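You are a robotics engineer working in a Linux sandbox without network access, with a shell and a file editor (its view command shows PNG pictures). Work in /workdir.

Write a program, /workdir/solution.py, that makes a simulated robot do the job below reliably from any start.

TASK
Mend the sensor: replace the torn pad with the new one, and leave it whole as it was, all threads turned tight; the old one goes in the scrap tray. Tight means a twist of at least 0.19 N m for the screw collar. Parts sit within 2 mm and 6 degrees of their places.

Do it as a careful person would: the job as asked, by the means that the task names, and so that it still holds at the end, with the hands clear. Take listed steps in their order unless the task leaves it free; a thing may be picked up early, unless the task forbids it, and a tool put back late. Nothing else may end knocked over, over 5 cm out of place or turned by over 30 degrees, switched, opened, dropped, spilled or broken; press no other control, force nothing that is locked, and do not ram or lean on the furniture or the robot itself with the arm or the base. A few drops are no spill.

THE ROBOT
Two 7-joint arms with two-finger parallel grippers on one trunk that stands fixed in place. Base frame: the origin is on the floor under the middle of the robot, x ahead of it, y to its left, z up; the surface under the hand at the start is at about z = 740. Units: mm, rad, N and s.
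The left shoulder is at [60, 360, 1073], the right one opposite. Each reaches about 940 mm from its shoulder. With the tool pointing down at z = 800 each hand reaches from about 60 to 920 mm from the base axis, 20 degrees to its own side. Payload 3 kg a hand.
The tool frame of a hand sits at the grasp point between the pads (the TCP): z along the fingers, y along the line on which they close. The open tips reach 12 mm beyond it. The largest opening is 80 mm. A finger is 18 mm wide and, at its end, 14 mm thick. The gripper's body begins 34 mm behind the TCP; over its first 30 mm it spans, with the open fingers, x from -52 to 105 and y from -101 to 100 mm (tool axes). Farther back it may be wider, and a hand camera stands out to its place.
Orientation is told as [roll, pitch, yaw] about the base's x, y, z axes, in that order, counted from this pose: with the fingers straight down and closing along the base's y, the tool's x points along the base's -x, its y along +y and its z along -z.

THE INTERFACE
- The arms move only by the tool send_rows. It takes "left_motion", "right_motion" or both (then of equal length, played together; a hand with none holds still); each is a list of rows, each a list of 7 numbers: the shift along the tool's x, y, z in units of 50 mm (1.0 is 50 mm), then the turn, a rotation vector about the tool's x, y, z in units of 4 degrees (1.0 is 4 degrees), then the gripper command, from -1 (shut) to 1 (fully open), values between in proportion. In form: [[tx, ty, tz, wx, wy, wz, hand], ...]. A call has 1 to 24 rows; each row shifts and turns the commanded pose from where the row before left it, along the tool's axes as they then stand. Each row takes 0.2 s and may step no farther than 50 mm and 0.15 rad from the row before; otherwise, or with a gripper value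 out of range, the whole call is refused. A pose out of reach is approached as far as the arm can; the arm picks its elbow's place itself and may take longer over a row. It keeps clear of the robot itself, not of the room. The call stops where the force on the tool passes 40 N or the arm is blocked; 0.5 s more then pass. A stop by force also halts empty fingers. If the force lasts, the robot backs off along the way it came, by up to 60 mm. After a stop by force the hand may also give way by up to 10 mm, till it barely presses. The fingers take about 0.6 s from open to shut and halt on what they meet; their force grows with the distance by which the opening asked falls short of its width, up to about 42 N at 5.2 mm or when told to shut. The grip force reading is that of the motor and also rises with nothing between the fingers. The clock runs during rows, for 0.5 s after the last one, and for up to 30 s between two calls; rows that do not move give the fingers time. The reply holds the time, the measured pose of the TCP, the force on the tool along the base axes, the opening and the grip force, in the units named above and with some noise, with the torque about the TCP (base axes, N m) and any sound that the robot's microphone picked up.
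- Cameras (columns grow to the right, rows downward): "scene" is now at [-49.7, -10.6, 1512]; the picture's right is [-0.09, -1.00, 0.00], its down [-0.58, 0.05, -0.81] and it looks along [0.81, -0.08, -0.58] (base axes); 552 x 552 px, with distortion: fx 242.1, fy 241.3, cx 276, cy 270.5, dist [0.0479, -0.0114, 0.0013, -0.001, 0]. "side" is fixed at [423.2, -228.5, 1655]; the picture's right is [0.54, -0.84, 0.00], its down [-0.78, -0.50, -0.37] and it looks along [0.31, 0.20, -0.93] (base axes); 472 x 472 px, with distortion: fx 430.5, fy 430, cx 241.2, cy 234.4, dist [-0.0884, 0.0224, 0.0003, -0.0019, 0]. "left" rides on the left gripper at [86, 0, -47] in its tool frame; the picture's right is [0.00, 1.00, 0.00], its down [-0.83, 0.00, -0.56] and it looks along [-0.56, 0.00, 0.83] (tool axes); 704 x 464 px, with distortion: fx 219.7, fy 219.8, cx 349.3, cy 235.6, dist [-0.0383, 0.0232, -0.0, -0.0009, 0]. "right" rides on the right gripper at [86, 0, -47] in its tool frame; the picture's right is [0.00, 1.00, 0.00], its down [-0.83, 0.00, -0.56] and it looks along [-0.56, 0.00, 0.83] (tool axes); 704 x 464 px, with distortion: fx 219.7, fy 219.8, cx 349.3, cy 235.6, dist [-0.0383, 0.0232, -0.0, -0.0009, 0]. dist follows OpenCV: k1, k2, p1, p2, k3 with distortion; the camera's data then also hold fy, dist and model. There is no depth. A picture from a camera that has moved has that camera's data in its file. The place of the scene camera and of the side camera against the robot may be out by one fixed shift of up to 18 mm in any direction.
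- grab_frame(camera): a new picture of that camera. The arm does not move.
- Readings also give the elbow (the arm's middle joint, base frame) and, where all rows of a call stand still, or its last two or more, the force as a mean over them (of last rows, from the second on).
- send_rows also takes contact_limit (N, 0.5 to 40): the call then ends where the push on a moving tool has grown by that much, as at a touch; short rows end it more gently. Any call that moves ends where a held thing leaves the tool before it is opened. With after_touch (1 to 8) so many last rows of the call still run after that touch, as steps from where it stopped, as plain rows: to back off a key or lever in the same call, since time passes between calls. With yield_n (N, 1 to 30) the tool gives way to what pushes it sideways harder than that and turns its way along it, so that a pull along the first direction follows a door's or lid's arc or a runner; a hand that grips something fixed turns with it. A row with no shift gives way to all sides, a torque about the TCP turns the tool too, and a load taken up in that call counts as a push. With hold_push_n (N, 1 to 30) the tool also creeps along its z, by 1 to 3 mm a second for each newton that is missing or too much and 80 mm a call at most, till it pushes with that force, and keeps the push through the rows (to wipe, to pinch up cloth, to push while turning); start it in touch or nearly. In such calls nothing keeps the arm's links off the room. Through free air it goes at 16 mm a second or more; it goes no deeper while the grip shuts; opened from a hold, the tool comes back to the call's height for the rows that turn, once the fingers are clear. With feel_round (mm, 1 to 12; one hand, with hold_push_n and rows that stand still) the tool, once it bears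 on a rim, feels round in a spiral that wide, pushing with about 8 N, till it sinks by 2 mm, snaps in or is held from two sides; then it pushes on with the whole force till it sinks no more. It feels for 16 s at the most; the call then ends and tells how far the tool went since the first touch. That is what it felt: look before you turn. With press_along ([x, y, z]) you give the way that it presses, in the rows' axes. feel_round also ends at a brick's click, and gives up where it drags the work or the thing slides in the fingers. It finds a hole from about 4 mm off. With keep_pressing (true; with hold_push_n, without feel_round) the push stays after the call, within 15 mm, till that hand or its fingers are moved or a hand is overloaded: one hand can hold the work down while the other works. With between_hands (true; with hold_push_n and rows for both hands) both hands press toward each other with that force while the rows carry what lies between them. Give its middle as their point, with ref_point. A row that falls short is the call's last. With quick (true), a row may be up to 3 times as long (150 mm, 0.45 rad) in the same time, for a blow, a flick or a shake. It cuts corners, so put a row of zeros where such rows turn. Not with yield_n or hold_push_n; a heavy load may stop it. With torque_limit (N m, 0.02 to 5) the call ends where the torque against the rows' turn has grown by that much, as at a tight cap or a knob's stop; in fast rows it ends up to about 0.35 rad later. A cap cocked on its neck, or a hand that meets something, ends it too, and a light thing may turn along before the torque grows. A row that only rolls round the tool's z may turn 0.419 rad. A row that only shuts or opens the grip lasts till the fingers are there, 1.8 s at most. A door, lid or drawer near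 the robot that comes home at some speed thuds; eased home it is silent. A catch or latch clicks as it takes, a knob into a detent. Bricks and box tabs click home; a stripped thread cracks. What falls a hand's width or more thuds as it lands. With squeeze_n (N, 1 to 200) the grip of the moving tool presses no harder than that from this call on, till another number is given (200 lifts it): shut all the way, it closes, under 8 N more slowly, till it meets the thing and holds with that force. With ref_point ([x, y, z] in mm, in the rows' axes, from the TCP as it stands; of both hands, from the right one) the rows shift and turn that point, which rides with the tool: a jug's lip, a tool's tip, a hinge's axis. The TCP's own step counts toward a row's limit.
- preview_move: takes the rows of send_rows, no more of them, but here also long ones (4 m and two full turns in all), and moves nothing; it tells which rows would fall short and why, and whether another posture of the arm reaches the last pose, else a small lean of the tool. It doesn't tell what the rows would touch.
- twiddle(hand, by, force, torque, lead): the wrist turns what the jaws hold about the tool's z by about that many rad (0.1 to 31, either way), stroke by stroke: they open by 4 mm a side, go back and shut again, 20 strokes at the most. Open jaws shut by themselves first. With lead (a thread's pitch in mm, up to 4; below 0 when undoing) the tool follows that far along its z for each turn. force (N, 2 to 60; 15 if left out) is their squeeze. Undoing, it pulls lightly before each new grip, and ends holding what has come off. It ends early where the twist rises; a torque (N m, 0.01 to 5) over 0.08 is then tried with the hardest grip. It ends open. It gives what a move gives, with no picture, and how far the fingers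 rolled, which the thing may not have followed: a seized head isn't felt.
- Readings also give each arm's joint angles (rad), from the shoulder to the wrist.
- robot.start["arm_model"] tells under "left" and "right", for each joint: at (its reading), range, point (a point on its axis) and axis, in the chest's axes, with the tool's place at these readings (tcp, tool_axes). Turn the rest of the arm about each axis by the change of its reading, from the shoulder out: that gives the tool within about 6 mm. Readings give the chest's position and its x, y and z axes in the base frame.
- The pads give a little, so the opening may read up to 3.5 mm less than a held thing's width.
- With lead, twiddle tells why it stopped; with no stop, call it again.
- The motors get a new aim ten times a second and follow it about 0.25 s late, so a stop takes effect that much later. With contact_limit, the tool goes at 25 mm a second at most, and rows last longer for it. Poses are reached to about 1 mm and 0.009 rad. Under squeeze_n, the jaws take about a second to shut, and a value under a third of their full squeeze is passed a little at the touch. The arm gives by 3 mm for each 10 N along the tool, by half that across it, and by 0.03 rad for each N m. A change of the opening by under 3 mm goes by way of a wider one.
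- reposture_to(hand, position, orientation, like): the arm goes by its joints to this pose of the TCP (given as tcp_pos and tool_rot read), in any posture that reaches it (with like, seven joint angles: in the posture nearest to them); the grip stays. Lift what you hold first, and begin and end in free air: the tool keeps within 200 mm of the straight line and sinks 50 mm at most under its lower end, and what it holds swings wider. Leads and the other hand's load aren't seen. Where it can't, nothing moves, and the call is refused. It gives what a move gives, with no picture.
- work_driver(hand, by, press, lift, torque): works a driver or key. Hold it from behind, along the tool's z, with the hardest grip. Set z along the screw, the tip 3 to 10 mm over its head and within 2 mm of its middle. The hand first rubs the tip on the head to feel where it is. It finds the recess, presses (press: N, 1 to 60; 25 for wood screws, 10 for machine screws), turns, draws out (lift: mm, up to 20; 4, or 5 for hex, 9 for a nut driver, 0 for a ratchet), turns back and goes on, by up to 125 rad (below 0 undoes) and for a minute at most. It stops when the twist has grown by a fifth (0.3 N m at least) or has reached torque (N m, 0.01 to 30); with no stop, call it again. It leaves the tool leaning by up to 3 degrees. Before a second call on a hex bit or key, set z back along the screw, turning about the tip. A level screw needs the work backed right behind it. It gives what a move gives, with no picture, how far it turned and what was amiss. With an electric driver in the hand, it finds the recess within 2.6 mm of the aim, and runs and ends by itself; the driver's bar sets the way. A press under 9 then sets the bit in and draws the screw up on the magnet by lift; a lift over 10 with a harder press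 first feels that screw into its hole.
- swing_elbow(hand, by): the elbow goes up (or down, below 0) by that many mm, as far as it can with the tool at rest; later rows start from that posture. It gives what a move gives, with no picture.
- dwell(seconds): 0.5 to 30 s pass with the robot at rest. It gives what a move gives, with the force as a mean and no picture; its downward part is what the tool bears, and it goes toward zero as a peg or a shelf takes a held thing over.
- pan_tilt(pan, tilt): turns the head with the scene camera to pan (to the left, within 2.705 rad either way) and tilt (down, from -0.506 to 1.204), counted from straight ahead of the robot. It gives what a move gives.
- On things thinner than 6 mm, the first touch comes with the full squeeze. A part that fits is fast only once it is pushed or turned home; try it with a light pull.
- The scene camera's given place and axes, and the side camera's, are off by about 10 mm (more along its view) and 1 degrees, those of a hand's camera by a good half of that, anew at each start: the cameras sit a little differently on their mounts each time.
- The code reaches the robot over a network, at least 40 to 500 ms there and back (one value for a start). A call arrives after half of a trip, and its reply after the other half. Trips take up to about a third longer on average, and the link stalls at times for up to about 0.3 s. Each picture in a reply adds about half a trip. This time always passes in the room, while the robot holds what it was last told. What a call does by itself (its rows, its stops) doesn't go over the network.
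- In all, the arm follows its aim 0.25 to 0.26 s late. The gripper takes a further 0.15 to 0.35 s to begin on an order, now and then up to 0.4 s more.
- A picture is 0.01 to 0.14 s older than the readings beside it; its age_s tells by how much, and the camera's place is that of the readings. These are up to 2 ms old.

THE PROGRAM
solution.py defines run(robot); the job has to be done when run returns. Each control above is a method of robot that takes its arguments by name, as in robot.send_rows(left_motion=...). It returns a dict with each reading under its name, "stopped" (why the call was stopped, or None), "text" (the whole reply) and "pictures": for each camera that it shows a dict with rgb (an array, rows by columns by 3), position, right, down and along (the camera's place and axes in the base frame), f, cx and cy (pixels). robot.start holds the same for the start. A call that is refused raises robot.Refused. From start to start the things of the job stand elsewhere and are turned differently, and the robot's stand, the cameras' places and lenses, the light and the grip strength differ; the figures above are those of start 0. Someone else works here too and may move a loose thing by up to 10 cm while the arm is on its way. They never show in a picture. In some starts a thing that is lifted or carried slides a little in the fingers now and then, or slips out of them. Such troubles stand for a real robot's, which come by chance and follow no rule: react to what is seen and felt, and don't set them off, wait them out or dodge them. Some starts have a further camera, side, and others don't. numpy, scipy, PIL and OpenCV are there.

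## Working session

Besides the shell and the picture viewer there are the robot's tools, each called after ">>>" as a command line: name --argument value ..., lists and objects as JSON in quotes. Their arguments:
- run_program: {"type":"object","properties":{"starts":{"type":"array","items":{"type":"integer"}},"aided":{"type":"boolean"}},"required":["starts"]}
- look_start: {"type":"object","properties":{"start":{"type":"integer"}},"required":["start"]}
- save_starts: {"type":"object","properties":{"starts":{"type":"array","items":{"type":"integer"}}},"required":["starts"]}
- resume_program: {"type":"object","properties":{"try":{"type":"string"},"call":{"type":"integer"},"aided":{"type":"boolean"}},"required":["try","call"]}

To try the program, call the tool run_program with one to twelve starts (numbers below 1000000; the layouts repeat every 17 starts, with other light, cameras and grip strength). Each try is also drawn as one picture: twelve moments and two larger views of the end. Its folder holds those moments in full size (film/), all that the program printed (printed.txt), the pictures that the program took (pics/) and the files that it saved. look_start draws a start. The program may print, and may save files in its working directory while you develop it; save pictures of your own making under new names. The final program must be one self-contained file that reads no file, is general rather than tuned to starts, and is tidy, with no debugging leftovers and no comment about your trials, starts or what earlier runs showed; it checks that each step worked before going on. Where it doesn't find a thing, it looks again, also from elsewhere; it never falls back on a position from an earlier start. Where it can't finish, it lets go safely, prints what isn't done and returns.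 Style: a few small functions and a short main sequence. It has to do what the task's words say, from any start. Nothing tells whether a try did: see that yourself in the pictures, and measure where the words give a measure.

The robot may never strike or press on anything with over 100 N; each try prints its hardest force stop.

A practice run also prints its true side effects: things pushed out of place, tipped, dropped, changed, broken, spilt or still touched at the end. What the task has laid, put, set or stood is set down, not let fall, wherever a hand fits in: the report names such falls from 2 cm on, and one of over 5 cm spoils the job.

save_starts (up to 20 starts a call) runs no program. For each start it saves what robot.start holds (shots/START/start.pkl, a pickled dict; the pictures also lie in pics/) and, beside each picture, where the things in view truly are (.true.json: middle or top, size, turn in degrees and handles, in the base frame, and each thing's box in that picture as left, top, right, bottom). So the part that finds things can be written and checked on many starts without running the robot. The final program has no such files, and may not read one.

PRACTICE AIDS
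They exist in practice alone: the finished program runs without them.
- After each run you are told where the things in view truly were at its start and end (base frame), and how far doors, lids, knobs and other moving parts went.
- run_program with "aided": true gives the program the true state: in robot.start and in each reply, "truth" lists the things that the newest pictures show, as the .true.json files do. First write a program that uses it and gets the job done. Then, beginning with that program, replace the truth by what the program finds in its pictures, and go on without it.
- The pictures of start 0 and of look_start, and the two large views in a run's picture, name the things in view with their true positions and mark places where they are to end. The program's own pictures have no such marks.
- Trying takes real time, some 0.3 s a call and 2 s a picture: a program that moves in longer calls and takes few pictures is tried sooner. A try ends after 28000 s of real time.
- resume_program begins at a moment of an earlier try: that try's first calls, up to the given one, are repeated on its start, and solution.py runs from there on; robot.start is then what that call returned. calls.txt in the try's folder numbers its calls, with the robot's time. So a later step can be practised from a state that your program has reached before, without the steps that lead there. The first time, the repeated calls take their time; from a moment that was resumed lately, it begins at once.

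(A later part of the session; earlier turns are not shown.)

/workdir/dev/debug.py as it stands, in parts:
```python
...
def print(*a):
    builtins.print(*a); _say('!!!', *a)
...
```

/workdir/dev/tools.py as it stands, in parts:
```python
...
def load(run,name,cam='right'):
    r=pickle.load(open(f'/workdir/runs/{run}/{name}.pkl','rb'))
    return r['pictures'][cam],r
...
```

```bash
cd /workdir; grep -v "= fit " runs/042_start63/log.txt | awk '/TEST drop new pad/{p=1} p' | cut -c1-220 | sed -n 1,260p | grep -v "views_around>look_over>go\|search>go" | sed -n 1,200p
```

```text
!!! TEST drop new pad near
213 349s go R[701.9, 18.8, 860.8] r[-0.2, 0.1, 0.1] F[-0.0, 0.0, -0.0] T0.01 w36.4 
        * new pad[701, 19, 856]t0
214 351s jaws R[701.9, 18.9, 860.9] r[-0.2, 0.0, 0.1] F[-0.0, 0.0, -1.0] T0.01 w80.1 >> heard: thud
        * new pad[750, -109, 759]t90 spares dish[624, -90, 747]t0
215 352s  R[701.9, 18.9, 860.9] r[-0.2, 0.0, 0.1] F[0.0, 0.0, 1.0] T-0.01 w80.1 
        * new pad[822, -165, 759]t90
216 354s go R[701.0, 20.7, 889.1] r[-0.2, 0.0, 0.1] F[0.0, 1.0, 0.0] T0.03 w80.1 
        * new pad[825, -168, 759]t90
217 355s go R[699.4, 19.1, 889.6] r[-0.2, 0.0, 0.1] F[1.0, -0.0, 0.0] T0.02 w80.1 
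218 356s put_on>pick>take>find>look_closely>look_over>go R[714.9, 20.4, 859.8] r[-0.2, 0.1, 0.1] F[0.0, -0.0, -1.0] T0.02 w80.1 
219 PIC put_on>pick>take>find>look_closely>look_over>look
221 PIC put_on>pick>take>find>look_closely>search>look
     = spot new pad 464 None
223 PIC put_on>pick>take>find>search>views_around>look_over>look
225 PIC put_on>pick>take>find>search>look
     = spot new pad 270 [750.3, 59.7, 747.1] tilt 20.6 dir 165
226 407s put_on>pick>take>find>look_closely>look_over>go R[745.4, 46.5, 861.7] r[-0.2, 0.1, 0.1] F[0.0, -0.0, 0.0] T0.02 w80.1 
227 PIC put_on>pick>take>find>look_closely>look_over>look
229 PIC put_on>pick>take>find>look_closely>search>look
     = spot new pad 486 None
231 PIC put_on>pick>take>find>search>views_around>look_over>look
233 PIC put_on>pick>take>find>search>look
     = spot new pad 295 [731.3, 76.1, 761.5] tilt 112.8 dir 41
234 458s put_on>pick>take>find>look_closely>look_over>go R[731.0, 66.9, 860.0] r[-0.2, 0.0, 0.1] F[0.0, 0.0, 0.0] T0.01 w80.1 
235 PIC put_on>pick>take>find>look_closely>look_over>look
237 PIC put_on>pick>take>find>look_closely>search>look
     = spot new pad 476 [736.0, 50.5, 763.0] tilt 105.6 dir 4
!!! Trouble: the gripper cannot get at the new pad.
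238 483s let_go R[731.0, 14.8, 860.3] r[-0.2, 0.0, 0.1] F[-1.0, 1.0, -0.0] T-0.01 w80.1 
239 484s let_go>jaws R[731.0, 14.8, 860.3] r[-0.2, 0.0, 0.1] F[1.0, 1.0, 0.0] T0.0 w80.1 
240 485s let_go R[731.0, 14.8, 860.3] r[-0.2, 0.0, 0.1] F[-0.0, -1.0, 0.0] T-0.02 w80.1 
241 486s put_on>pick>take>find>look_closely>look_over>go R[745.4, 45.6, 860.2] r[-0.2, 0.1, 0.1] F[1.0, -1.0, 0.0] T0.0 w80.1 
242 PIC put_on>pick>take>find>look_closely>look_over>look
244 PIC put_on>pick>take>find>look_closely>search>look
     = spot new pad 488 None
246 PIC put_on>pick>take>find>search>views_around>look_over>look
248 PIC put_on>pick>take>find>search>look
     = spot new pad 258 None
250 PIC put_on>pick>take>find>search>views_around>look_over>look
252 PIC put_on>pick>take>find>search>look
     = spot new pad 292 [814.2, -179.7, 760.7] tilt 99.7 dir 42
253 564s put_on>pick>take>find>look_closely>look_over>go R[827.3, -178.6, 858.2] r[-0.2, 0.1, 0.1] F[0.0, -0.0, 0.0] T-0.02 w80.1 
254 PIC put_on>pick>take>find>look_closely>look_over>look
256 PIC put_on>pick>take>find>look_closely>search>look
     = spot new pad 136 [815.0, -180.3, 760.8] tilt 98.1 dir 54
257 578s put_on>pick>take>grasp>jaws R[828.8, -229.4, 858.2] r[-0.2, 0.0, 0.1] F[0.0, -0.0, 1.0] T-0.02 w60.2 
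258 581s put_on>pick>take>grasp>go R[820.3, -171.6, 860.2] r[-5.6, 7.0, 54.7] F[0.0, -0.0, 0.0] T0.0 w60.2 
259 582s put_on>pick>take>grasp>go R[820.0, -171.6, 796.7] r[-5.6, 7.0, 54.7] F[-0.0, 0.0, -0.0] T0.01 w60.2 
260 PIC put_on>pick>take>grasp>look
261 585s put_on>pick>take>grasp>feel R[821.8, -172.1, 777.3] r[-5.6, 7.0, 54.7] F[-0.0, 0.0, -0.0] T-0.01 w60.2 >> stopped in row 9 (right hand): the force on the tool changed by as much as was asked; the commanded pose 
        * touch sensor leaflet[962, -3, 873]t0
!!! Trouble: the fingers met something on the way to the new pad.
262 586s let_go R[821.8, -172.1, 777.7] r[-5.6, 7.0, 54.7] F[-0.0, 0.0, 1.0] T0.0 w60.2 
263 587s let_go>jaws R[821.8, -172.1, 777.7] r[-5.6, 7.0, 54.7] F[-0.0, -0.0, 1.0] T-0.01 w75.9 
264 589s let_go R[821.8, -172.8, 859.5] r[-5.5, 7.0, 54.7] F[0.0, -0.0, 1.0] T0.0 w75.9 
265 591s put_on>pick>take>find>look_closely>look_over>go R[830.7, -179.7, 860.1] r[0.2, -0.2, 0.2] F[-1.0, -1.0, -1.0] T0.0 w75.9 
266 PIC put_on>pick>take>find>look_closely>look_over>look
268 PIC put_on>pick>take>find>look_closely>search>look
     = spot new pad 136 [815.3, -179.8, 760.3] tilt 94.9 dir 52
269 606s put_on>pick>take>grasp>jaws R[830.7, -230.0, 861.8] r[0.2, -0.3, 0.2] F[0.0, 0.0, -1.0] T0.0 w59.8 
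270 608s put_on>pick>take>grasp>go R[820.7, -172.5, 859.6] r[-0.6, 4.2, 52.3] F[-0.0, -1.0, -0.0] T0.01 w59.8 
271 610s put_on>pick>take>grasp>go R[821.2, -171.3, 796.7] r[-0.6, 4.2, 52.3] F[0.0, 0.0, -0.0] T0.02 w59.8 
272 PIC put_on>pick>take>grasp>look
273 612s put_on>pick>take>grasp>feel R[823.6, -170.3, 775.7] r[-0.8, 4.1, 52.2] F[0.0, -1.0, 1.0] T0.0 w59.8 >> stopped in row 9 (right hand): the force on the tool changed by as much as was asked; the commanded pose now
        * touch sensor leaflet[964, 0, 873]t0
!!! Trouble: the fingers met something on the way to the new pad.
274 613s let_go R[823.6, -170.3, 775.9] r[-0.7, 4.1, 52.2] F[-0.0, 1.0, 1.0] T0.03 w59.8 
275 614s let_go>jaws R[823.6, -170.3, 775.8] r[-0.7, 4.1, 52.2] F[0.0, -1.0, 0.0] T-0.01 w75.8 
276 616s let_go R[823.9, -169.6, 859.2] r[-0.8, 4.1, 52.2] F[0.0, -0.0, 1.0] T-0.02 w75.8 
277 618s put_on>pick>take>find>look_closely>look_over>go R[830.2, -180.8, 858.8] r[-0.1, 0.1, 0.0] F[-1.0, 0.0, -1.0] T0.0 w75.8 
278 PIC put_on>pick>take>find>look_closely>look_over>look
280 PIC put_on>pick>take>find>look_closely>search>look
     = spot new pad 136 [816.3, -179.0, 759.0] tilt 89.1 dir 52
281 632s put_on>pick>take>grasp>jaws R[831.0, -232.9, 858.8] r[-0.1, 0.1, 0.0] F[0.0, -1.0, 0.0] T0.02 w60.0 
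282 635s put_on>pick>take>grasp>go R[822.8, -169.5, 859.2] r[-6.4, 5.0, 51.9] F[-0.0, -1.0, -0.0] T0.02 w60.0 
283 636s put_on>pick>take>grasp>go R[823.0, -170.5, 797.0] r[-6.4, 5.0, 51.8] F[-0.0, 0.0, -1.0] T-0.01 w60.0 
284 PIC put_on>pick>take>grasp>look
285 639s put_on>pick>take>grasp>feel R[819.9, -171.0, 767.0] r[-6.4, 5.0, 51.8] F[0.0, 0.0, 0.0] T0.0 w60.0 
286 PIC put_on>pick>take>grasp>look
287 641s put_on>pick>take>grasp>feel R[823.0, -170.3, 761.8] r[-6.5, 5.0, 51.8] F[-0.0, 1.0, 1.0] T-0.01 w60.0 
288 643s put_on>pick>take>grasp>close_on>jaws R[823.1, -170.3, 761.8] r[-6.2, 5.4, 51.8] F[-1.0, -0.0, -1.0] T-0.04 w36.5 
        * new pad[826, -168, 759]t90 touch sensor leaflet[965, 0, 873]t0
289 644s put_on>pick>take>lift>pull>feel R[824.0, -170.2, 770.6] r[-6.2, 5.4, 51.8] F[-0.0, -0.0, -0.0] T-0.01 w36.5 
        * new pad[826, -168, 768]t90
290 646s put_on>pick>take>lift>go R[822.3, -170.8, 859.0] r[-6.2, 5.4, 51.8] F[-0.0, 1.0, 0.0] T0.04 w36.5 
        * new pad[825, -168, 856]t90
        * new pad[563, 51, 996]t85
292 PIC put_on>pick>find_free_place>views_around>look_over>look
     = find_free_place [490.3, 112.6, 739.7]
293 652s put_on>pick>set_down>bring_over>go R[483.3, 112.5, 862.6] r[0.4, -22.2, 0.2] F[0.0, -0.0, -0.0] T0.0 w36.5 
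        * new pad[488, 112, 862]t63
294 PIC put_on>pick>set_down>bring_over>look_at_hold>look
     = look_at_hold [11.3, 0.1, 3.7] [-57.1, 0.2]
295 654s put_on>pick>set_down>lower>go R[487.4, 111.6, 800.4] r[0.4, -22.2, 0.2] F[-0.0, -1.0, 0.0] T0.0 w36.5 
        * new pad[492, 112, 800]t63
296 656s put_on>pick>set_down>lower>feel R[486.1, 113.5, 797.5] r[0.4, -22.2, 0.2] F[0.0, -0.0, -1.0] T0.02 w36.5 
        * new pad[491, 114, 797]t63
297 658s put_on>pick>set_down>lower>feel R[486.6, 111.5, 789.8] r[0.4, -22.2, 0.2] F[1.0, 0.0, -1.0] T-0.01 w36.5 
        * new pad[491, 112, 789]t63
298 660s put_on>pick>set_down>lower>feel R[485.8, 112.9, 782.4] r[0.4, -22.2, 0.2] F[1.0, -0.0, -0.0] T0.03 w36.5 
        * new pad[490, 113, 782]t63
299 662s put_on>pick>set_down>lower>feel R[485.6, 113.1, 775.5] r[0.4, -22.2, 0.2] F[-1.0, 0.0, 0.0] T0.0 w36.5 
        * new pad[490, 113, 775]t63
300 664s put_on>pick>set_down>lower>feel R[485.8, 112.1, 769.1] r[0.4, -22.2, 0.2] F[0.0, -1.0, -1.0] T0.02 w36.5 
        * new pad[491, 112, 768]t63
301 666s put_on>pick>set_down>lower>feel R[486.4, 112.1, 763.8] r[0.4, -22.2, 0.2] F[1.0, 0.0, -1.0] T-0.01 w36.5 >> stopped in row 7 (right hand): the force on the tool changed by as much as was asked; the commanded pos
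        * new pad[491, 112, 763]t63
     = lower 0.3
302 667s put_on>pick>set_down>release>jaws R[486.4, 112.0, 763.7] r[0.4, -22.2, 0.2] F[1.0, 0.0, -0.0] T-0.02 w52.4 
        * new pad[511, 102, 757]t108
303 669s put_on>pick>set_down>release>go R[486.6, 113.3, 860.4] r[0.4, -22.2, 0.2] F[-0.0, -0.0, 0.0] T-0.05 w52.4 
        * new pad[511, 100, 757]t110
304 671s put_on>pick>take>find>look_closely>look_over>go R[493.9, 111.8, 858.9] r[0.0, 0.3, 0.2] F[0.0, -0.0, 0.0] T0.02 w52.4 
305 PIC put_on>pick>take>find>look_closely>look_over>look
307 PIC put_on>pick>take>find>look_closely>search>look
     = spot new pad 458 [505.2, 102.7, 767.4] tilt 179.7
308 696s put_on>pick>take>grasp>jaws R[492.7, 61.5, 860.3] r[0.0, 0.3, 0.2] F[-0.0, -0.0, 0.0] T0.04 w59.6 
309 700s put_on>pick>take>grasp>go R[505.0, 102.1, 858.7] r[-0.3, 0.1, 90.0] F[1.0, -1.0, 0.0] T0.0 w59.6 
310 701s put_on>pick>take>grasp>go R[504.5, 102.5, 800.3] r[-0.2, 0.1, 89.9] F[-0.0, -0.0, 1.0] T0.0 w59.6 
        * screw collar[557, 5, 756]t0
311 PIC put_on>pick>take>grasp>look
!!! Trouble: the new pad is no longer where it was seen.
312 702s let_go R[504.5, 102.5, 800.6] r[-0.3, 0.1, 89.9] F[-1.0, -0.0, 0.0] T0.01 w59.6 
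313 703s let_go>jaws R[504.5, 102.5, 800.6] r[-0.3, 0.1, 89.9] F[0.0, -1.0, -0.0] T-0.02 w75.4 
314 705s let_go R[506.8, 102.4, 860.2] r[-0.2, 0.1, 89.9] F[0.0, 0.0, -0.0] T-0.03 w75.4 
315 708s put_on>pick>take>find>look_closely>look_over>go R[520.6, 102.3, 860.2] r[0.3, 0.1, 0.0] F[0.0, 0.0, 0.0] T0.01 w75.4 
316 PIC put_on>pick>take>find>look_closely>look_over>look
318 PIC put_on>pick>take>find>look_closely>search>look
     = spot new pad 457 [497.7, 104.2, 762.0] tilt 108.9 dir -12
319 734s put_on>pick>take>grasp>jaws R[520.6, 50.3, 860.1] r[0.3, 0.1, 0.0] F[1.0, 0.0, -1.0] T-0.03 w59.7 
320 736s put_on>pick>take>grasp>go R[508.0, 102.3, 860.2] r[1.0, 17.9, -12.4] F[0.0, -0.0, -0.0] T0.03 w59.7 
321 737s put_on>pick>take>grasp>go R[507.5, 101.7, 820.5] r[0.9, 17.7, -12.5] F[-0.0, 0.0, 0.0] T0.02 w59.7 
322 PIC put_on>pick>take>grasp>look
323 742s put_on>pick>take>grasp>feel R[508.0, 103.0, 766.2] r[0.9, 17.7, -12.5] F[-0.0, -1.0, 1.0] T-0.02 w59.7 
324 PIC put_on>pick>take>grasp>look
325 743s put_on>pick>take>grasp>feel R[508.0, 101.9, 762.5] r[0.9, 17.7, -12.5] F[0.0, -0.0, 0.0] T-0.02 w59.7 
326 745s put_on>pick>take>grasp>close_on>jaws R[507.6, 101.7, 762.8] r[0.9, 17.7, -12.4] F[-0.0, 0.0, 0.0] T0.03 w36.9 
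        * new pad[511, 101, 757]t109
327 747s put_on>pick>take>lift>pull>feel R[507.4, 102.1, 771.0] r[0.9, 17.7, -12.5] F[1.0, 1.0, -0.0] T-0.01 w36.9 
        * new pad[511, 101, 765]t109
328 749s put_on>pick>take>lift>go R[507.2, 102.8, 860.8] r[0.9, 17.7, -12.5] F[-1.0, -1.0, -0.0] T0.02 w36.9 
        * new pad[511, 102, 855]t109
        * new pad[564, 51, 993]t91
330 PIC put_on>pick>find_free_place>views_around>look_over>look
     = find_free_place [498.3, 248.6, 739.7]
331 753s put_on>pick>set_down>bring_over>go R[491.8, 249.5, 860.8] r[-0.1, -21.9, 0.3] F[0.0, 0.0, 0.0] T0.03 w36.9 
        * new pad[498, 249, 859]t70
332 PIC put_on>pick>set_down>bring_over>look_at_hold>look
     = look_at_hold [9.8, 0.3, 4.1] [-57.3, -0.3]
333 756s put_on>pick>set_down>lower>go R[490.9, 247.6, 804.0] r[-0.1, -21.9, 0.3] F[0.0, -1.0, -0.0] T0.0 w36.4 
        * new pad[494, 247, 801]t69
334 758s put_on>pick>set_down>lower>feel R[492.0, 248.8, 798.4] r[-0.1, -21.9, 0.3] F[-0.0, 0.0, -1.0] T0.03 w36.4 
        * new pad[495, 249, 796]t69
335 760s put_on>pick>set_down>lower>feel R[492.2, 247.2, 790.3] r[-0.1, -21.9, 0.3] F[-1.0, 1.0, 0.0] T0.02 w36.4 
        * new pad[495, 247, 788]t69
336 762s put_on>pick>set_down>lower>feel R[491.7, 247.7, 783.0] r[-0.1, -21.9, 0.3] F[0.0, -1.0, -1.0] T0.0 w36.4 
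        * new pad[495, 248, 780]t69
337 764s put_on>pick>set_down>lower>feel R[491.3, 248.4, 776.9] r[-0.1, -21.9, 0.2] F[0.0, 0.0, -0.0] T-0.03 w36.4 
        * new pad[494, 248, 774]t69
338 766s put_on>pick>set_down>lower>feel R[491.7, 248.0, 769.7] r[-0.1, -21.9, 0.3] F[1.0, 0.0, 0.0] T0.02 w36.4 
        * new pad[495, 248, 767]t69
339 768s put_on>pick>set_down>lower>feel R[492.2, 249.7, 765.3] r[-0.1, -21.9, 0.3] F[0.0, -0.0, 1.0] T0.02 w36.4 >> stopped in row 6 (right hand): the force on the tool changed by as much as was asked; the commanded pos
        * new pad[495, 250, 763]t69
     = lower 0.9
340 769s put_on>pick>set_down>release>jaws R[492.2, 249.6, 765.2] r[-0.1, -21.9, 0.3] F[0.0, 0.0, -0.0] T0.02 w52.7 
        * new pad[512, 257, 757]t109
341 771s put_on>pick>set_down>release>go R[492.8, 249.8, 859.5] r[-0.1, -21.9, 0.3] F[0.0, -0.0, 0.0] T0.0 w52.7 
        * new pad[515, 271, 757]t110
342 773s put_on>pick>take>find>look_closely>look_over>go R[499.8, 249.8, 859.3] r[-0.1, 0.0, 0.0] F[-1.0, -1.0, 0.0] T0.0 w52.7 
343 PIC put_on>pick>take>find>look_closely>look_over>look
345 PIC put_on>pick>take>find>look_closely>search>look
     = spot new pad 457 [502.0, 276.4, 762.4] tilt 108.8 dir -18
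346 801s put_on>pick>take>grasp>jaws R[497.9, 199.1, 859.9] r[-0.1, -0.1, 0.0] F[-0.0, -1.0, 1.0] T0.01 w59.5 
347 802s put_on>pick>take>grasp>go R[512.5, 273.2, 859.2] r[4.1, 17.8, -18.2] F[0.0, -0.0, 0.0] T0.0 w59.5 
348 804s put_on>pick>take>grasp>go R[510.4, 271.7, 820.9] r[3.9, 17.9, -18.2] F[0.0, -1.0, -0.0] T0.0 w59.5 
349 PIC put_on>pick>take>grasp>look
350 808s put_on>pick>take>grasp>feel R[515.1, 273.8, 768.6] r[3.9, 17.9, -18.2] F[0.0, 0.0, 1.0] T0.01 w59.5 
351 PIC put_on>pick>take>grasp>look
352 810s put_on>pick>take>grasp>feel R[512.0, 272.4, 761.7] r[3.9, 17.9, -18.2] F[-0.0, 1.0, 0.0] T0.0 w59.5 
353 812s put_on>pick>take>grasp>close_on>jaws R[512.0, 272.4, 761.7] r[3.9, 17.9, -18.2] F[0.0, -0.0, -1.0] T-0.03 w36.6 
        * new pad[515, 271, 757]t109
354 814s put_on>pick>take>lift>pull>feel R[511.6, 272.4, 770.7] r[3.9, 17.9, -18.2] F[0.0, 1.0, -0.0] T-0.02 w36.6 
        * new pad[515, 271, 766]t109
355 816s put_on>pick>take>lift>go R[512.3, 272.5, 859.4] r[3.9, 17.9, -18.2] F[0.0, 0.0, -0.0] T-0.01 w36.6 
        * new pad[516, 272, 855]t109
        * new pad[567, 51, 996]t91
357 PIC put_on>pick>find_free_place>views_around>look_over>look
     = find_free_place [490.3, 110.6, 739.7]
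358 820s put_on>pick>set_down>bring_over>go R[485.3, 110.5, 860.0] r[-0.2, -22.0, 0.1] F[-0.0, -0.0, -1.0] T0.02 w36.4 
        * new pad[496, 110, 861]t68
359 PIC put_on>pick>set_down>bring_over>look_at_hold>look
     = look_at_hold [4.7, 0.6, 3.1] [-57.3, -0.9]
360 823s put_on>pick>set_down>lower>go R[480.1, 109.8, 801.3] r[-0.3, -22.0, 0.0] F[-1.0, -0.0, 0.0] T0.0 w36.4 
        * new pad[488, 110, 801]t68
361 825s put_on>pick>set_down>lower>feel R[478.7, 110.4, 793.9] r[-0.3, -22.0, 0.0] F[0.0, -0.0, -1.0] T0.01 w36.4 
        * new pad[487, 110, 794]t68
362 827s put_on>pick>set_down>lower>feel R[480.5, 110.9, 788.0] r[-0.3, -22.0, 0.0] F[1.0, 0.0, -1.0] T0.01 w36.4 
        * new pad[488, 111, 788]t68
363 829s put_on>pick>set_down>lower>feel R[478.4, 109.5, 780.8] r[-0.3, -22.0, 0.0] F[0.0, -0.0, 0.0] T0.03 w36.4 
```

```bash
cd /workdir; for d in runs/0[23]*_start1[0-3][0-9]; do n=$(grep -c Trouble $d/printed.txt); [ $n -gt 0 ] && { echo "== $d"; cut -c1-110 $d/printed.txt; }; done; python - <<'E'
import pickle,glob
f=sorted(glob.glob('/workdir/shots/*/start.pkl'))[0]
s=pickle.load(open(f,'rb'))
for side in ('left','right'):
    m=s['arm_model'][side]
    js=m['joints'] if 'joints' in m else m
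    print(side,[ (j['at'],j['range']) for j in js] if isinstance(js,list) else js)
E
```

```text
== runs/027_start102
Trouble: the clamp ring is no longer where it was seen.
The sensor is mended.
== runs/027_start106
Trouble: the clamp ring is not rightly between the fingers.
The sensor is mended.
== runs/027_start107
Trouble: the screw collar met something on its way down.
The sensor is mended.
== runs/027_start112
Trouble: the new pad is no longer where it was seen.
The sensor is mended.
== runs/031_start114
Trouble: the screw collar is not rightly between the fingers.
The sensor is mended.
== runs/031_start116
Trouble: the screw collar is not rightly between the fingers.
The sensor is mended.
== runs/031_start120
Trouble: the screw collar is no longer where it was seen.
The sensor is mended.
== runs/031_start121
Trouble: the torn pad was lost from sight.
The sensor is mended.
== runs/031_start125
Trouble: the clamp ring is no longer where it was seen.
The sensor is mended.
== runs/032_start127
Trouble: the new pad is no longer where it was seen.
The sensor is mended.
== runs/032_start129
Trouble: the clamp ring is not rightly between the fingers.
Trouble: the clamp ring is no longer where it was seen.
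Trouble: the clamp ring is not rightly between the fingers.
Trouble: stopped in row 7 (right hand): the held thing left the tool; the commanded pose is now the measured o
The sensor is mended.
== runs/032_start130
Trouble: stopped in row 7 (right hand): the held thing left the tool; the commanded pose is now the measured o
The sensor is mended.
== runs/032_start133
Trouble: the screw collar met something on its way down.
Trouble: the torn pad was not found.
Trouble: the torn pad was not found.
Trouble: the torn pad was not found.
Trouble: the torn pad was not found.
Trouble: the torn pad was not found.
Trouble: the torn pad was not found.
Gave up: it went wrong too often.
Not done: put the torn pad in the tray, fit the new pad, fit the ring, screw the collar tight.
== runs/032_start134
Trouble: stopped in row 10 (right hand): the held thing left the tool; the commanded pose is now the measured 
The sensor is mended.
== runs/032_start135
Trouble: the screw collar is no longer where it was seen.
The sensor is mended.
left {'at': [0.2145, 0.01326, 0.0918, 2.09056, -0.0014, 1.03777, 0.30683], 'range': [[-2.86234, 2.86234], [-1.72788, 1.72788], [-2.86234, 2.86234], [0.10472, 3.03687], [-2.86234, 2.86234], [-0.57596, 3.12414], [-3.64774, 2.07694]], 'point': [[60.0, 360.0, 0.0], [60.0, 360.0, 0.0], [64.1, 359.1, 316.0], [142.7, 334.2, 314.9], [498.0, 221.7, 190.8], [498.0, 221.7, 190.8], [581.9, 195.1, 83.8]], 'axis': [[0.0, 0.0, -1.0], [0.2129, 0.9771, 0.0], [-0.0129, 0.0028, -0.9999], [0.3016, 0.9534, -0.0012], [-0.821, 0.2603, 0.5081], [0.3023, 0.9532, 0.0], [-0.0001, 0.0, 1.0]], 'slides': [False, False, False, False, False, False, False], 'tcp': [581.9, 195.1, -16.2], 'tool_axes': [[-1.0, 0.0003, -0.0001], [0.0003, 1.0, 0.0], [0.0001, 0.0, -1.0]]}
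right {'at': [-0.02548, -0.14242, 0.0082, 2.36178, 0.0014, 0.92223, -0.01798], 'range': [[-2.86234, 2.86234], [-1.72788, 1.72788], [-2.86234, 2.86234], [0.10472, 3.03687], [-2.86234, 2.86234], [-0.57596, 3.12414], [-3.64774, 2.07694]], 'point': [[60.0, -360.0, 0.0], [60.0, -360.0, 0.0], [15.2, -358.9, 312.8], [96.8, -360.3, 324.5], [452.6, -366.6, 158.3], [452.6, -366.6, 158.3], [540.6, -368.2, 51.3]], 'axis': [[0.0, 0.0, 1.0], [0.0254, 0.9997, 0.0], [-0.1419, 0.0036, 0.9899], [0.0173, 0.9999, -0.0012], [0.7969, -0.0145, -0.604], [0.0182, 0.9998, 0.0], [0.0001, 0.0, -1.0]], 'slides': [False, False, False, False, False, False, False], 'tcp': [540.6, -368.2, -48.7], 'tool_axes': [[-1.0, 0.0002, -0.0001], [0.0002, 1.0, 0.0], [0.0001, 0.0, -1.0]]}
```

```bash
cd /workdir; grep -v "= fit " runs/042_start60/log.txt | awk '/TEST drop screw/{p=1} p' | cut -c1-200 | head -30; grep "fit_mount" runs/042_start60/log.txt; grep "\* " runs/042_start60/log.txt | head -2 | cut -c1-500; echo;  grep -v "= fit " runs/042_start65/log.txt | awk '/TEST drop clamp/{p=1} p' | cut -c1-200 | head -24; grep "fit_mount" runs/042_start65/log.txt;  grep "\* " runs/042_start65/log.txt | head -2 | cut -c1-500; grep -o "screw collar\[[^]]*\]t[0-9]*" runs/042_start65/log.txt | tail -1
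```

```text
!!! TEST drop screw collar near
413 861s go R[721.5, -76.2, 875.9] r[0.0, 0.1, 0.0] F[1.0, 0.0, 0.0] T0.0 w57.8 
        * screw collar[721, -76, 872]t0
414 862s go R[717.5, -75.5, 861.1] r[0.0, 0.1, 0.0] F[0.0, 0.0, -1.0] T0.02 w57.8 
        * screw collar[717, -76, 858]t0
415 864s jaws R[717.5, -75.5, 861.2] r[0.0, 0.1, -0.1] F[1.0, -0.0, 0.0] T-0.02 w79.9 
        * screw collar[755, -79, 757]t1
416 865s  R[717.5, -75.6, 861.1] r[0.0, 0.1, -0.1] F[0.0, 0.0, 0.0] T0.01 w79.9 
        * screw collar[755, -79, 756]t0
417 866s go R[715.3, -75.5, 891.1] r[0.0, 0.1, -0.1] F[-0.0, 0.0, -1.0] T0.0 w79.9 
418 868s go R[718.2, -76.5, 888.8] r[0.0, 0.1, -0.1] F[-0.0, -0.0, -1.0] T0.01 w79.9 
419 869s put_on>pick>take>find>look_closely>look_over>go R[733.1, -75.1, 860.2] r[0.0, 0.1, -0.1] F[-0.0, -0.0, -1.0] T0.05 w79.9 
420 PIC put_on>pick>take>find>look_closely>look_over>look
421 871s put_on>pick>take>find>look_closely>search>go R[734.5, -127.8, 861.3] r[0.0, 0.1, 0.0] F[-0.0, 0.0, 1.0] T-0.02 w79.9 
422 PIC put_on>pick>take>find>look_closely>search>look
     = spot screw collar 51 [755.7, -79.4, 739.4] tilt 0.1
!!! Trouble: the gripper cannot get at the screw collar.
423 891s let_go R[734.5, -128.0, 861.4] r[0.0, 0.1, 0.0] F[0.0, 0.0, -0.0] T0.02 w79.9 
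424 892s let_go>jaws R[734.5, -127.9, 861.4] r[0.0, 0.1, 0.0] F[-1.0, -0.0, -1.0] T0.0 w79.9 
425 893s let_go R[734.5, -128.0, 861.4] r[0.0, 0.1, 0.0] F[0.0, -0.0, -0.0] T0.0 w79.9 
426 894s put_on>pick>take>find>look_closely>look_over>go R[771.4, -78.3, 859.5] r[-0.1, 0.2, 0.0] F[-0.0, -0.0, 1.0] T0.0 w79.9 
427 PIC put_on>pick>take>find>look_closely>look_over>look
428 896s put_on>pick>take>find>look_closely>search>go R[772.9, -127.8, 859.1] r[0.0, 0.1, 0.0] F[-1.0, 0.0, -0.0] T0.0 w79.9 
429 PIC put_on>pick>take>find>look_closely>search>look
     = spot screw collar 57 [755.4, -79.6, 739.6] tilt 0.2
!!! Trouble: the gripper cannot get at the screw collar.
430 915s let_go R[772.9, -127.7, 859.1] r[0.0, 0.1, 0.0] F[-0.0, -0.0, -0.0] T0.01 w79.9 
431 916s let_go>jaws R[772.9, -127.7, 859.1] r[0.0, 0.1, 0.0] F[1.0, 0.0, 1.0] T0.02 w79.9 
432 917s let_go R[772.9, -127.7, 859.1] r[0.0, 0.1, 0.0] F[1.0, 1.0, 1.0] T-0.01 w79.9 
433 919s put_on>pick>take>find>look_closely>look_over>go R[769.5, -79.4, 858.9] r[0.0, 0.1, 0.0] F[0.0, 0.0, -0.0] T0.01 w79.9 
     = fit_mount [-2.09553, 1.38103, -4.58772, -0.00964, 0.00115, -0.00371] [670.09, -100.75, 740.0]
     = fit_mount [-2.08597, 1.33745, -4.50042, -0.00955, 0.00109, -0.00367] [670.09, -100.75, 739.9]
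        * new pad[548, -194, 755]t0 clamp ring[670, -100, 810]t0 screw collar[670, -100, 802]t0 torn pad[670, -100, 807]t0 spares dish[654, -335, 747]t0 cradle bracket[430, -160, 760]t0
        * scrap tray[651, 51, 754]t0 touch sensor leaflet[882, -43, 873]t0

!!! TEST drop clamp ring near
247 396s go R[621.2, 71.0, 858.8] r[-0.3, -0.1, -0.2] F[-0.0, 0.0, -0.0] T0.0 w44.4 
        * clamp ring[620, 71, 851]t0
248 398s jaws R[621.2, 70.9, 858.8] r[-0.3, -0.1, -0.2] F[1.0, 1.0, 1.0] T-0.01 w79.7 >> heard: thud
        * clamp ring[579, 73, 762]t65 screw collar[544, 60, 756]t0
249 399s  R[621.2, 70.9, 858.7] r[-0.3, -0.1, -0.2] F[-0.0, -0.0, 0.0] T-0.01 w79.7 
250 400s go R[620.1, 70.2, 889.8] r[-0.3, -0.1, -0.2] F[-1.0, 0.0, -0.0] T0.01 w79.7 
251 401s go R[620.2, 70.2, 889.6] r[-0.3, -0.1, -0.2] F[-0.0, -1.0, 1.0] T-0.02 w79.7 
252 403s put_on>pick>take>find>look_closely>look_over>go R[635.5, 69.5, 860.7] r[-0.3, -0.1, -0.2] F[1.0, 0.0, -0.0] T-0.03 w79.7 
253 PIC put_on>pick>take>find>look_closely>look_over>look
254 404s put_on>pick>take>find>look_closely>search>go R[634.6, 18.9, 861.0] r[-0.3, -0.1, -0.2] F[-0.0, 0.0, -0.0] T0.0 w79.7 
255 PIC put_on>pick>take>find>look_closely>search>look
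     = spot clamp ring 97 None
256 417s put_on>pick>take>find>search>views_around>look_over>go R[577.2, 69.3, 959.2] r[-0.3, -0.1, -0.2] F[-0.0, 1.0, 0.0] T-0.02 w79.7 
257 PIC put_on>pick>take>find>search>views_around>look_over>look
258 419s put_on>pick>take>find>search>go R[577.2, -11.5, 959.2] r[-0.3, -0.1, -0.2] F[-0.0, 0.0, -0.0] T0.02 w79.7 
259 PIC put_on>pick>take>find>search>look
     = spot clamp ring 130 [575.3, 255.5, 760.9] tilt 90.2 dir 160
260 435s put_on>pick>take>find>look_closely>look_over>go R[580.1, 242.5, 859.9] r[-0.3, -0.1, -0.2] F[-0.0, 0.0, -0.0] T0.04 w79.7 
261 PIC put_on>pick>take>find>look_closely>look_over>look
262 436s put_on>pick>take>find>look_closely>search>go R[580.0, 191.5, 859.1] r[-0.3, -0.1, -0.2] F[-0.0, 0.0, 0.0] T-0.01 w79.7 
263 PIC put_on>pick>take>find>look_closely>search>look
     = spot clamp ring 101 None
264 450s put_on>pick>take>find>search>views_around>look_over>go R[626.5, -59.3, 960.9] r[-0.3, -0.1, -0.2] F[0.0, 0.0, 0.0] T0.0 w79.7 
     = fit_mount [-2.28969, -6.05529, 5.18967, 0.00194, 0.00098, 0.00621] [669.61, 49.26, 740.0]
     = fit_mount [-2.29128, -6.29751, 5.50651, 0.00182, 0.00099, 0.0063] [669.6, 49.26, 739.6]
     = fit_mount [6.95205, 0.92533, -18.07847, -0.01178, 0.00707, 0.00441] [469.6, 249.47, 739.6]
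        * new pad[673, -198, 755]t0 clamp ring[670, 50, 810]t0 screw collar[670, 50, 802]t0 torn pad[670, 50, 807]t0 spares dish[552, -77, 747]t0 cradle bracket[430, -10, 760]t0
        * scrap tray[613, 233, 754]t0 touch sensor leaflet[912, 70, 873]t0
screw collar[544, 60, 756]t0
```

```bash
cd /workdir; for s in 59 64; do grep "fit_mount" runs/042_start$s/log.txt; grep -v "= fit " runs/042_start$s/log.txt | awk '/TEST drop screw/{p=1} p' | grep -o "screw collar\[[^]]*\]t[0-9]*" | uniq | head -8; done; grep -v "= fit " runs/042_start64/log.txt | awk '/TEST drop screw/{p=1} p' | grep "spot\|!!!\|grasp" | cut -c1-170 | head -70
```

```text
     = fit_mount [0.64661, -2.88095, 4.65803, -0.00511, -0.00142, 0.01126] [669.44, -150.26, 740.0]
     = fit_mount [0.62204, -2.99813, 4.81661, -0.00513, -0.00127, 0.01094] [669.44, -150.26, 739.8]
screw collar[655, -140, 871]t0
screw collar[657, -140, 856]t0
screw collar[380, 89, 770]t88
screw collar[47, 851, 77]t90
screw collar[-200, 1358, 29]t90
screw collar[-426, 1824, 29]t90
screw collar[-637, 2261, 29]t90
screw collar[-664, 2317, 29]t90
     = fit_mount [-1.18219, -2.56795, -10.6623, -0.00082, 0.00452, 0.01001] [669.59, -0.76, 740.0]
     = fit_mount [-1.18219, -2.56795, -10.6623, -0.00082, 0.00452, 0.01001] [669.59, -0.76, 740.0]
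     = fit_mount [-1.32422, 0.74509, 4.13745, -0.01226, 0.00293, 0.00138] [500.16, 149.5, 740.0]
screw collar[690, -55, 874]t0
screw collar[689, -51, 855]t0
screw collar[824, -289, 776]t124
screw collar[920, -608, 769]t90
screw collar[939, -675, 754]t92
!!! TEST drop screw collar near
     = spot screw collar 0 None
     = spot screw collar 20 None
     = spot screw collar 18 None
     = spot screw collar 19 None
     = spot screw collar 9 None
     = spot screw collar 9 [919.7, -262.4, 770.0] tilt 82.8 dir 131
     = spot screw collar 27 None
     = spot screw collar 12 None
     = spot screw collar 1 [899.8, -241.0, 769.4] tilt 95.2 dir -47
     = spot screw collar 33 None
!!! Trouble: the screw collar was not found.
     = spot screw collar 0 None
     = spot screw collar 27 None
     = spot screw collar 23 None
     = spot screw collar 19 [946.1, -205.1, 767.6] tilt 82.6 dir -153
     = spot screw collar 32 None
     = spot screw collar 8 None
     = spot screw collar 6 [901.1, -240.5, 767.6] tilt 95.1 dir -49
     = spot screw collar 33 None
     = spot screw collar 14 None
     = spot screw collar 0 None
!!! Trouble: the screw collar was not found.
     = spot screw collar 0 None
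     = spot screw collar 21 None
     = spot screw collar 17 None
     = spot screw collar 18 [920.8, -218.4, 769.1] tilt 95.4 dir 25
     = spot screw collar 35 [917.5, -207.1, 766.1] tilt 91.8 dir 153
463 1134s put_on>pick>take>grasp>jaws R[847.2, -283.2, 860.6] r[-0.2, -0.1, -0.2] F[0.0, -0.0, 0.0] T-0.02 w80.2 
464 1136s put_on>pick>take>grasp>go R[901.9, -198.1, 860.9] r[0.0, -28.7, -27.0] F[-1.0, -1.0, -0.0] T0.02 w80.2 
465 1138s put_on>pick>take>grasp>go R[900.0, -199.0, 827.0] r[-0.1, -28.7, -27.0] F[1.0, 0.0, -0.0] T-0.02 w80.2 
466 PIC put_on>pick>take>grasp>look
!!! Trouble: the screw collar is no longer where it was seen.
     = spot screw collar 24 None
     = spot screw collar 67 [917.9, -655.4, 766.0] tilt 90.1 dir -0
     = spot screw collar 44 None
     = spot screw collar 38 [925.1, -673.4, 755.2] tilt 92.1 dir -0
     = spot screw collar 32 None
     = spot screw collar 41 [923.2, -672.0, 756.0] tilt 92.8 dir 1
     = spot screw collar 35 None
     = spot screw collar 36 [982.9, -214.8, 769.7] tilt 83.5 dir 163
     = spot screw collar 17 None
     = spot screw collar 43 [967.3, -208.2, 754.6] tilt 27.4 dir -178
     = spot screw collar 23 None
     = spot screw collar 35 [923.4, -672.9, 755.8] tilt 92.3 dir 1
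     = spot screw collar 38 None
     = spot screw collar 30 None
!!! Trouble: the screw collar was not found.
     = spot screw collar 22 None
     = spot screw collar 70 [919.2, -658.8, 766.2] tilt 89.6 dir -1
     = spot screw collar 45 None
     = spot screw collar 45 [923.9, -671.8, 756.4] tilt 92.2 dir -1
     = spot screw collar 34 None
     = spot screw collar 43 [922.2, -670.6, 757.2] tilt 92.1 dir 2
     = spot screw collar 35 None
     = spot screw collar 36 [976.2, -221.7, 771.7] tilt 82.7 dir 136
     = spot screw collar 25 None
     = spot screw collar 39 None
     = spot screw collar 39 [923.1, -673.0, 755.8] tilt 92.1 dir 1
     = spot screw collar 36 None
     = spot screw collar 31 None
!!! Trouble: the screw collar was not found.
     = spot screw collar 22 None
     = spot screw collar 81 [917.6, -654.9, 766.3] tilt 90.7 dir -0
     = spot screw collar 43 None
     = spot screw collar 46 [923.9, -672.1, 756.4] tilt 92.1 dir 1
     = spot screw collar 45 None
     = spot screw collar 43 [923.1, -671.6, 756.3] tilt 92.2 dir 1
     = spot screw collar 38 None
     = spot screw collar 35 None
```

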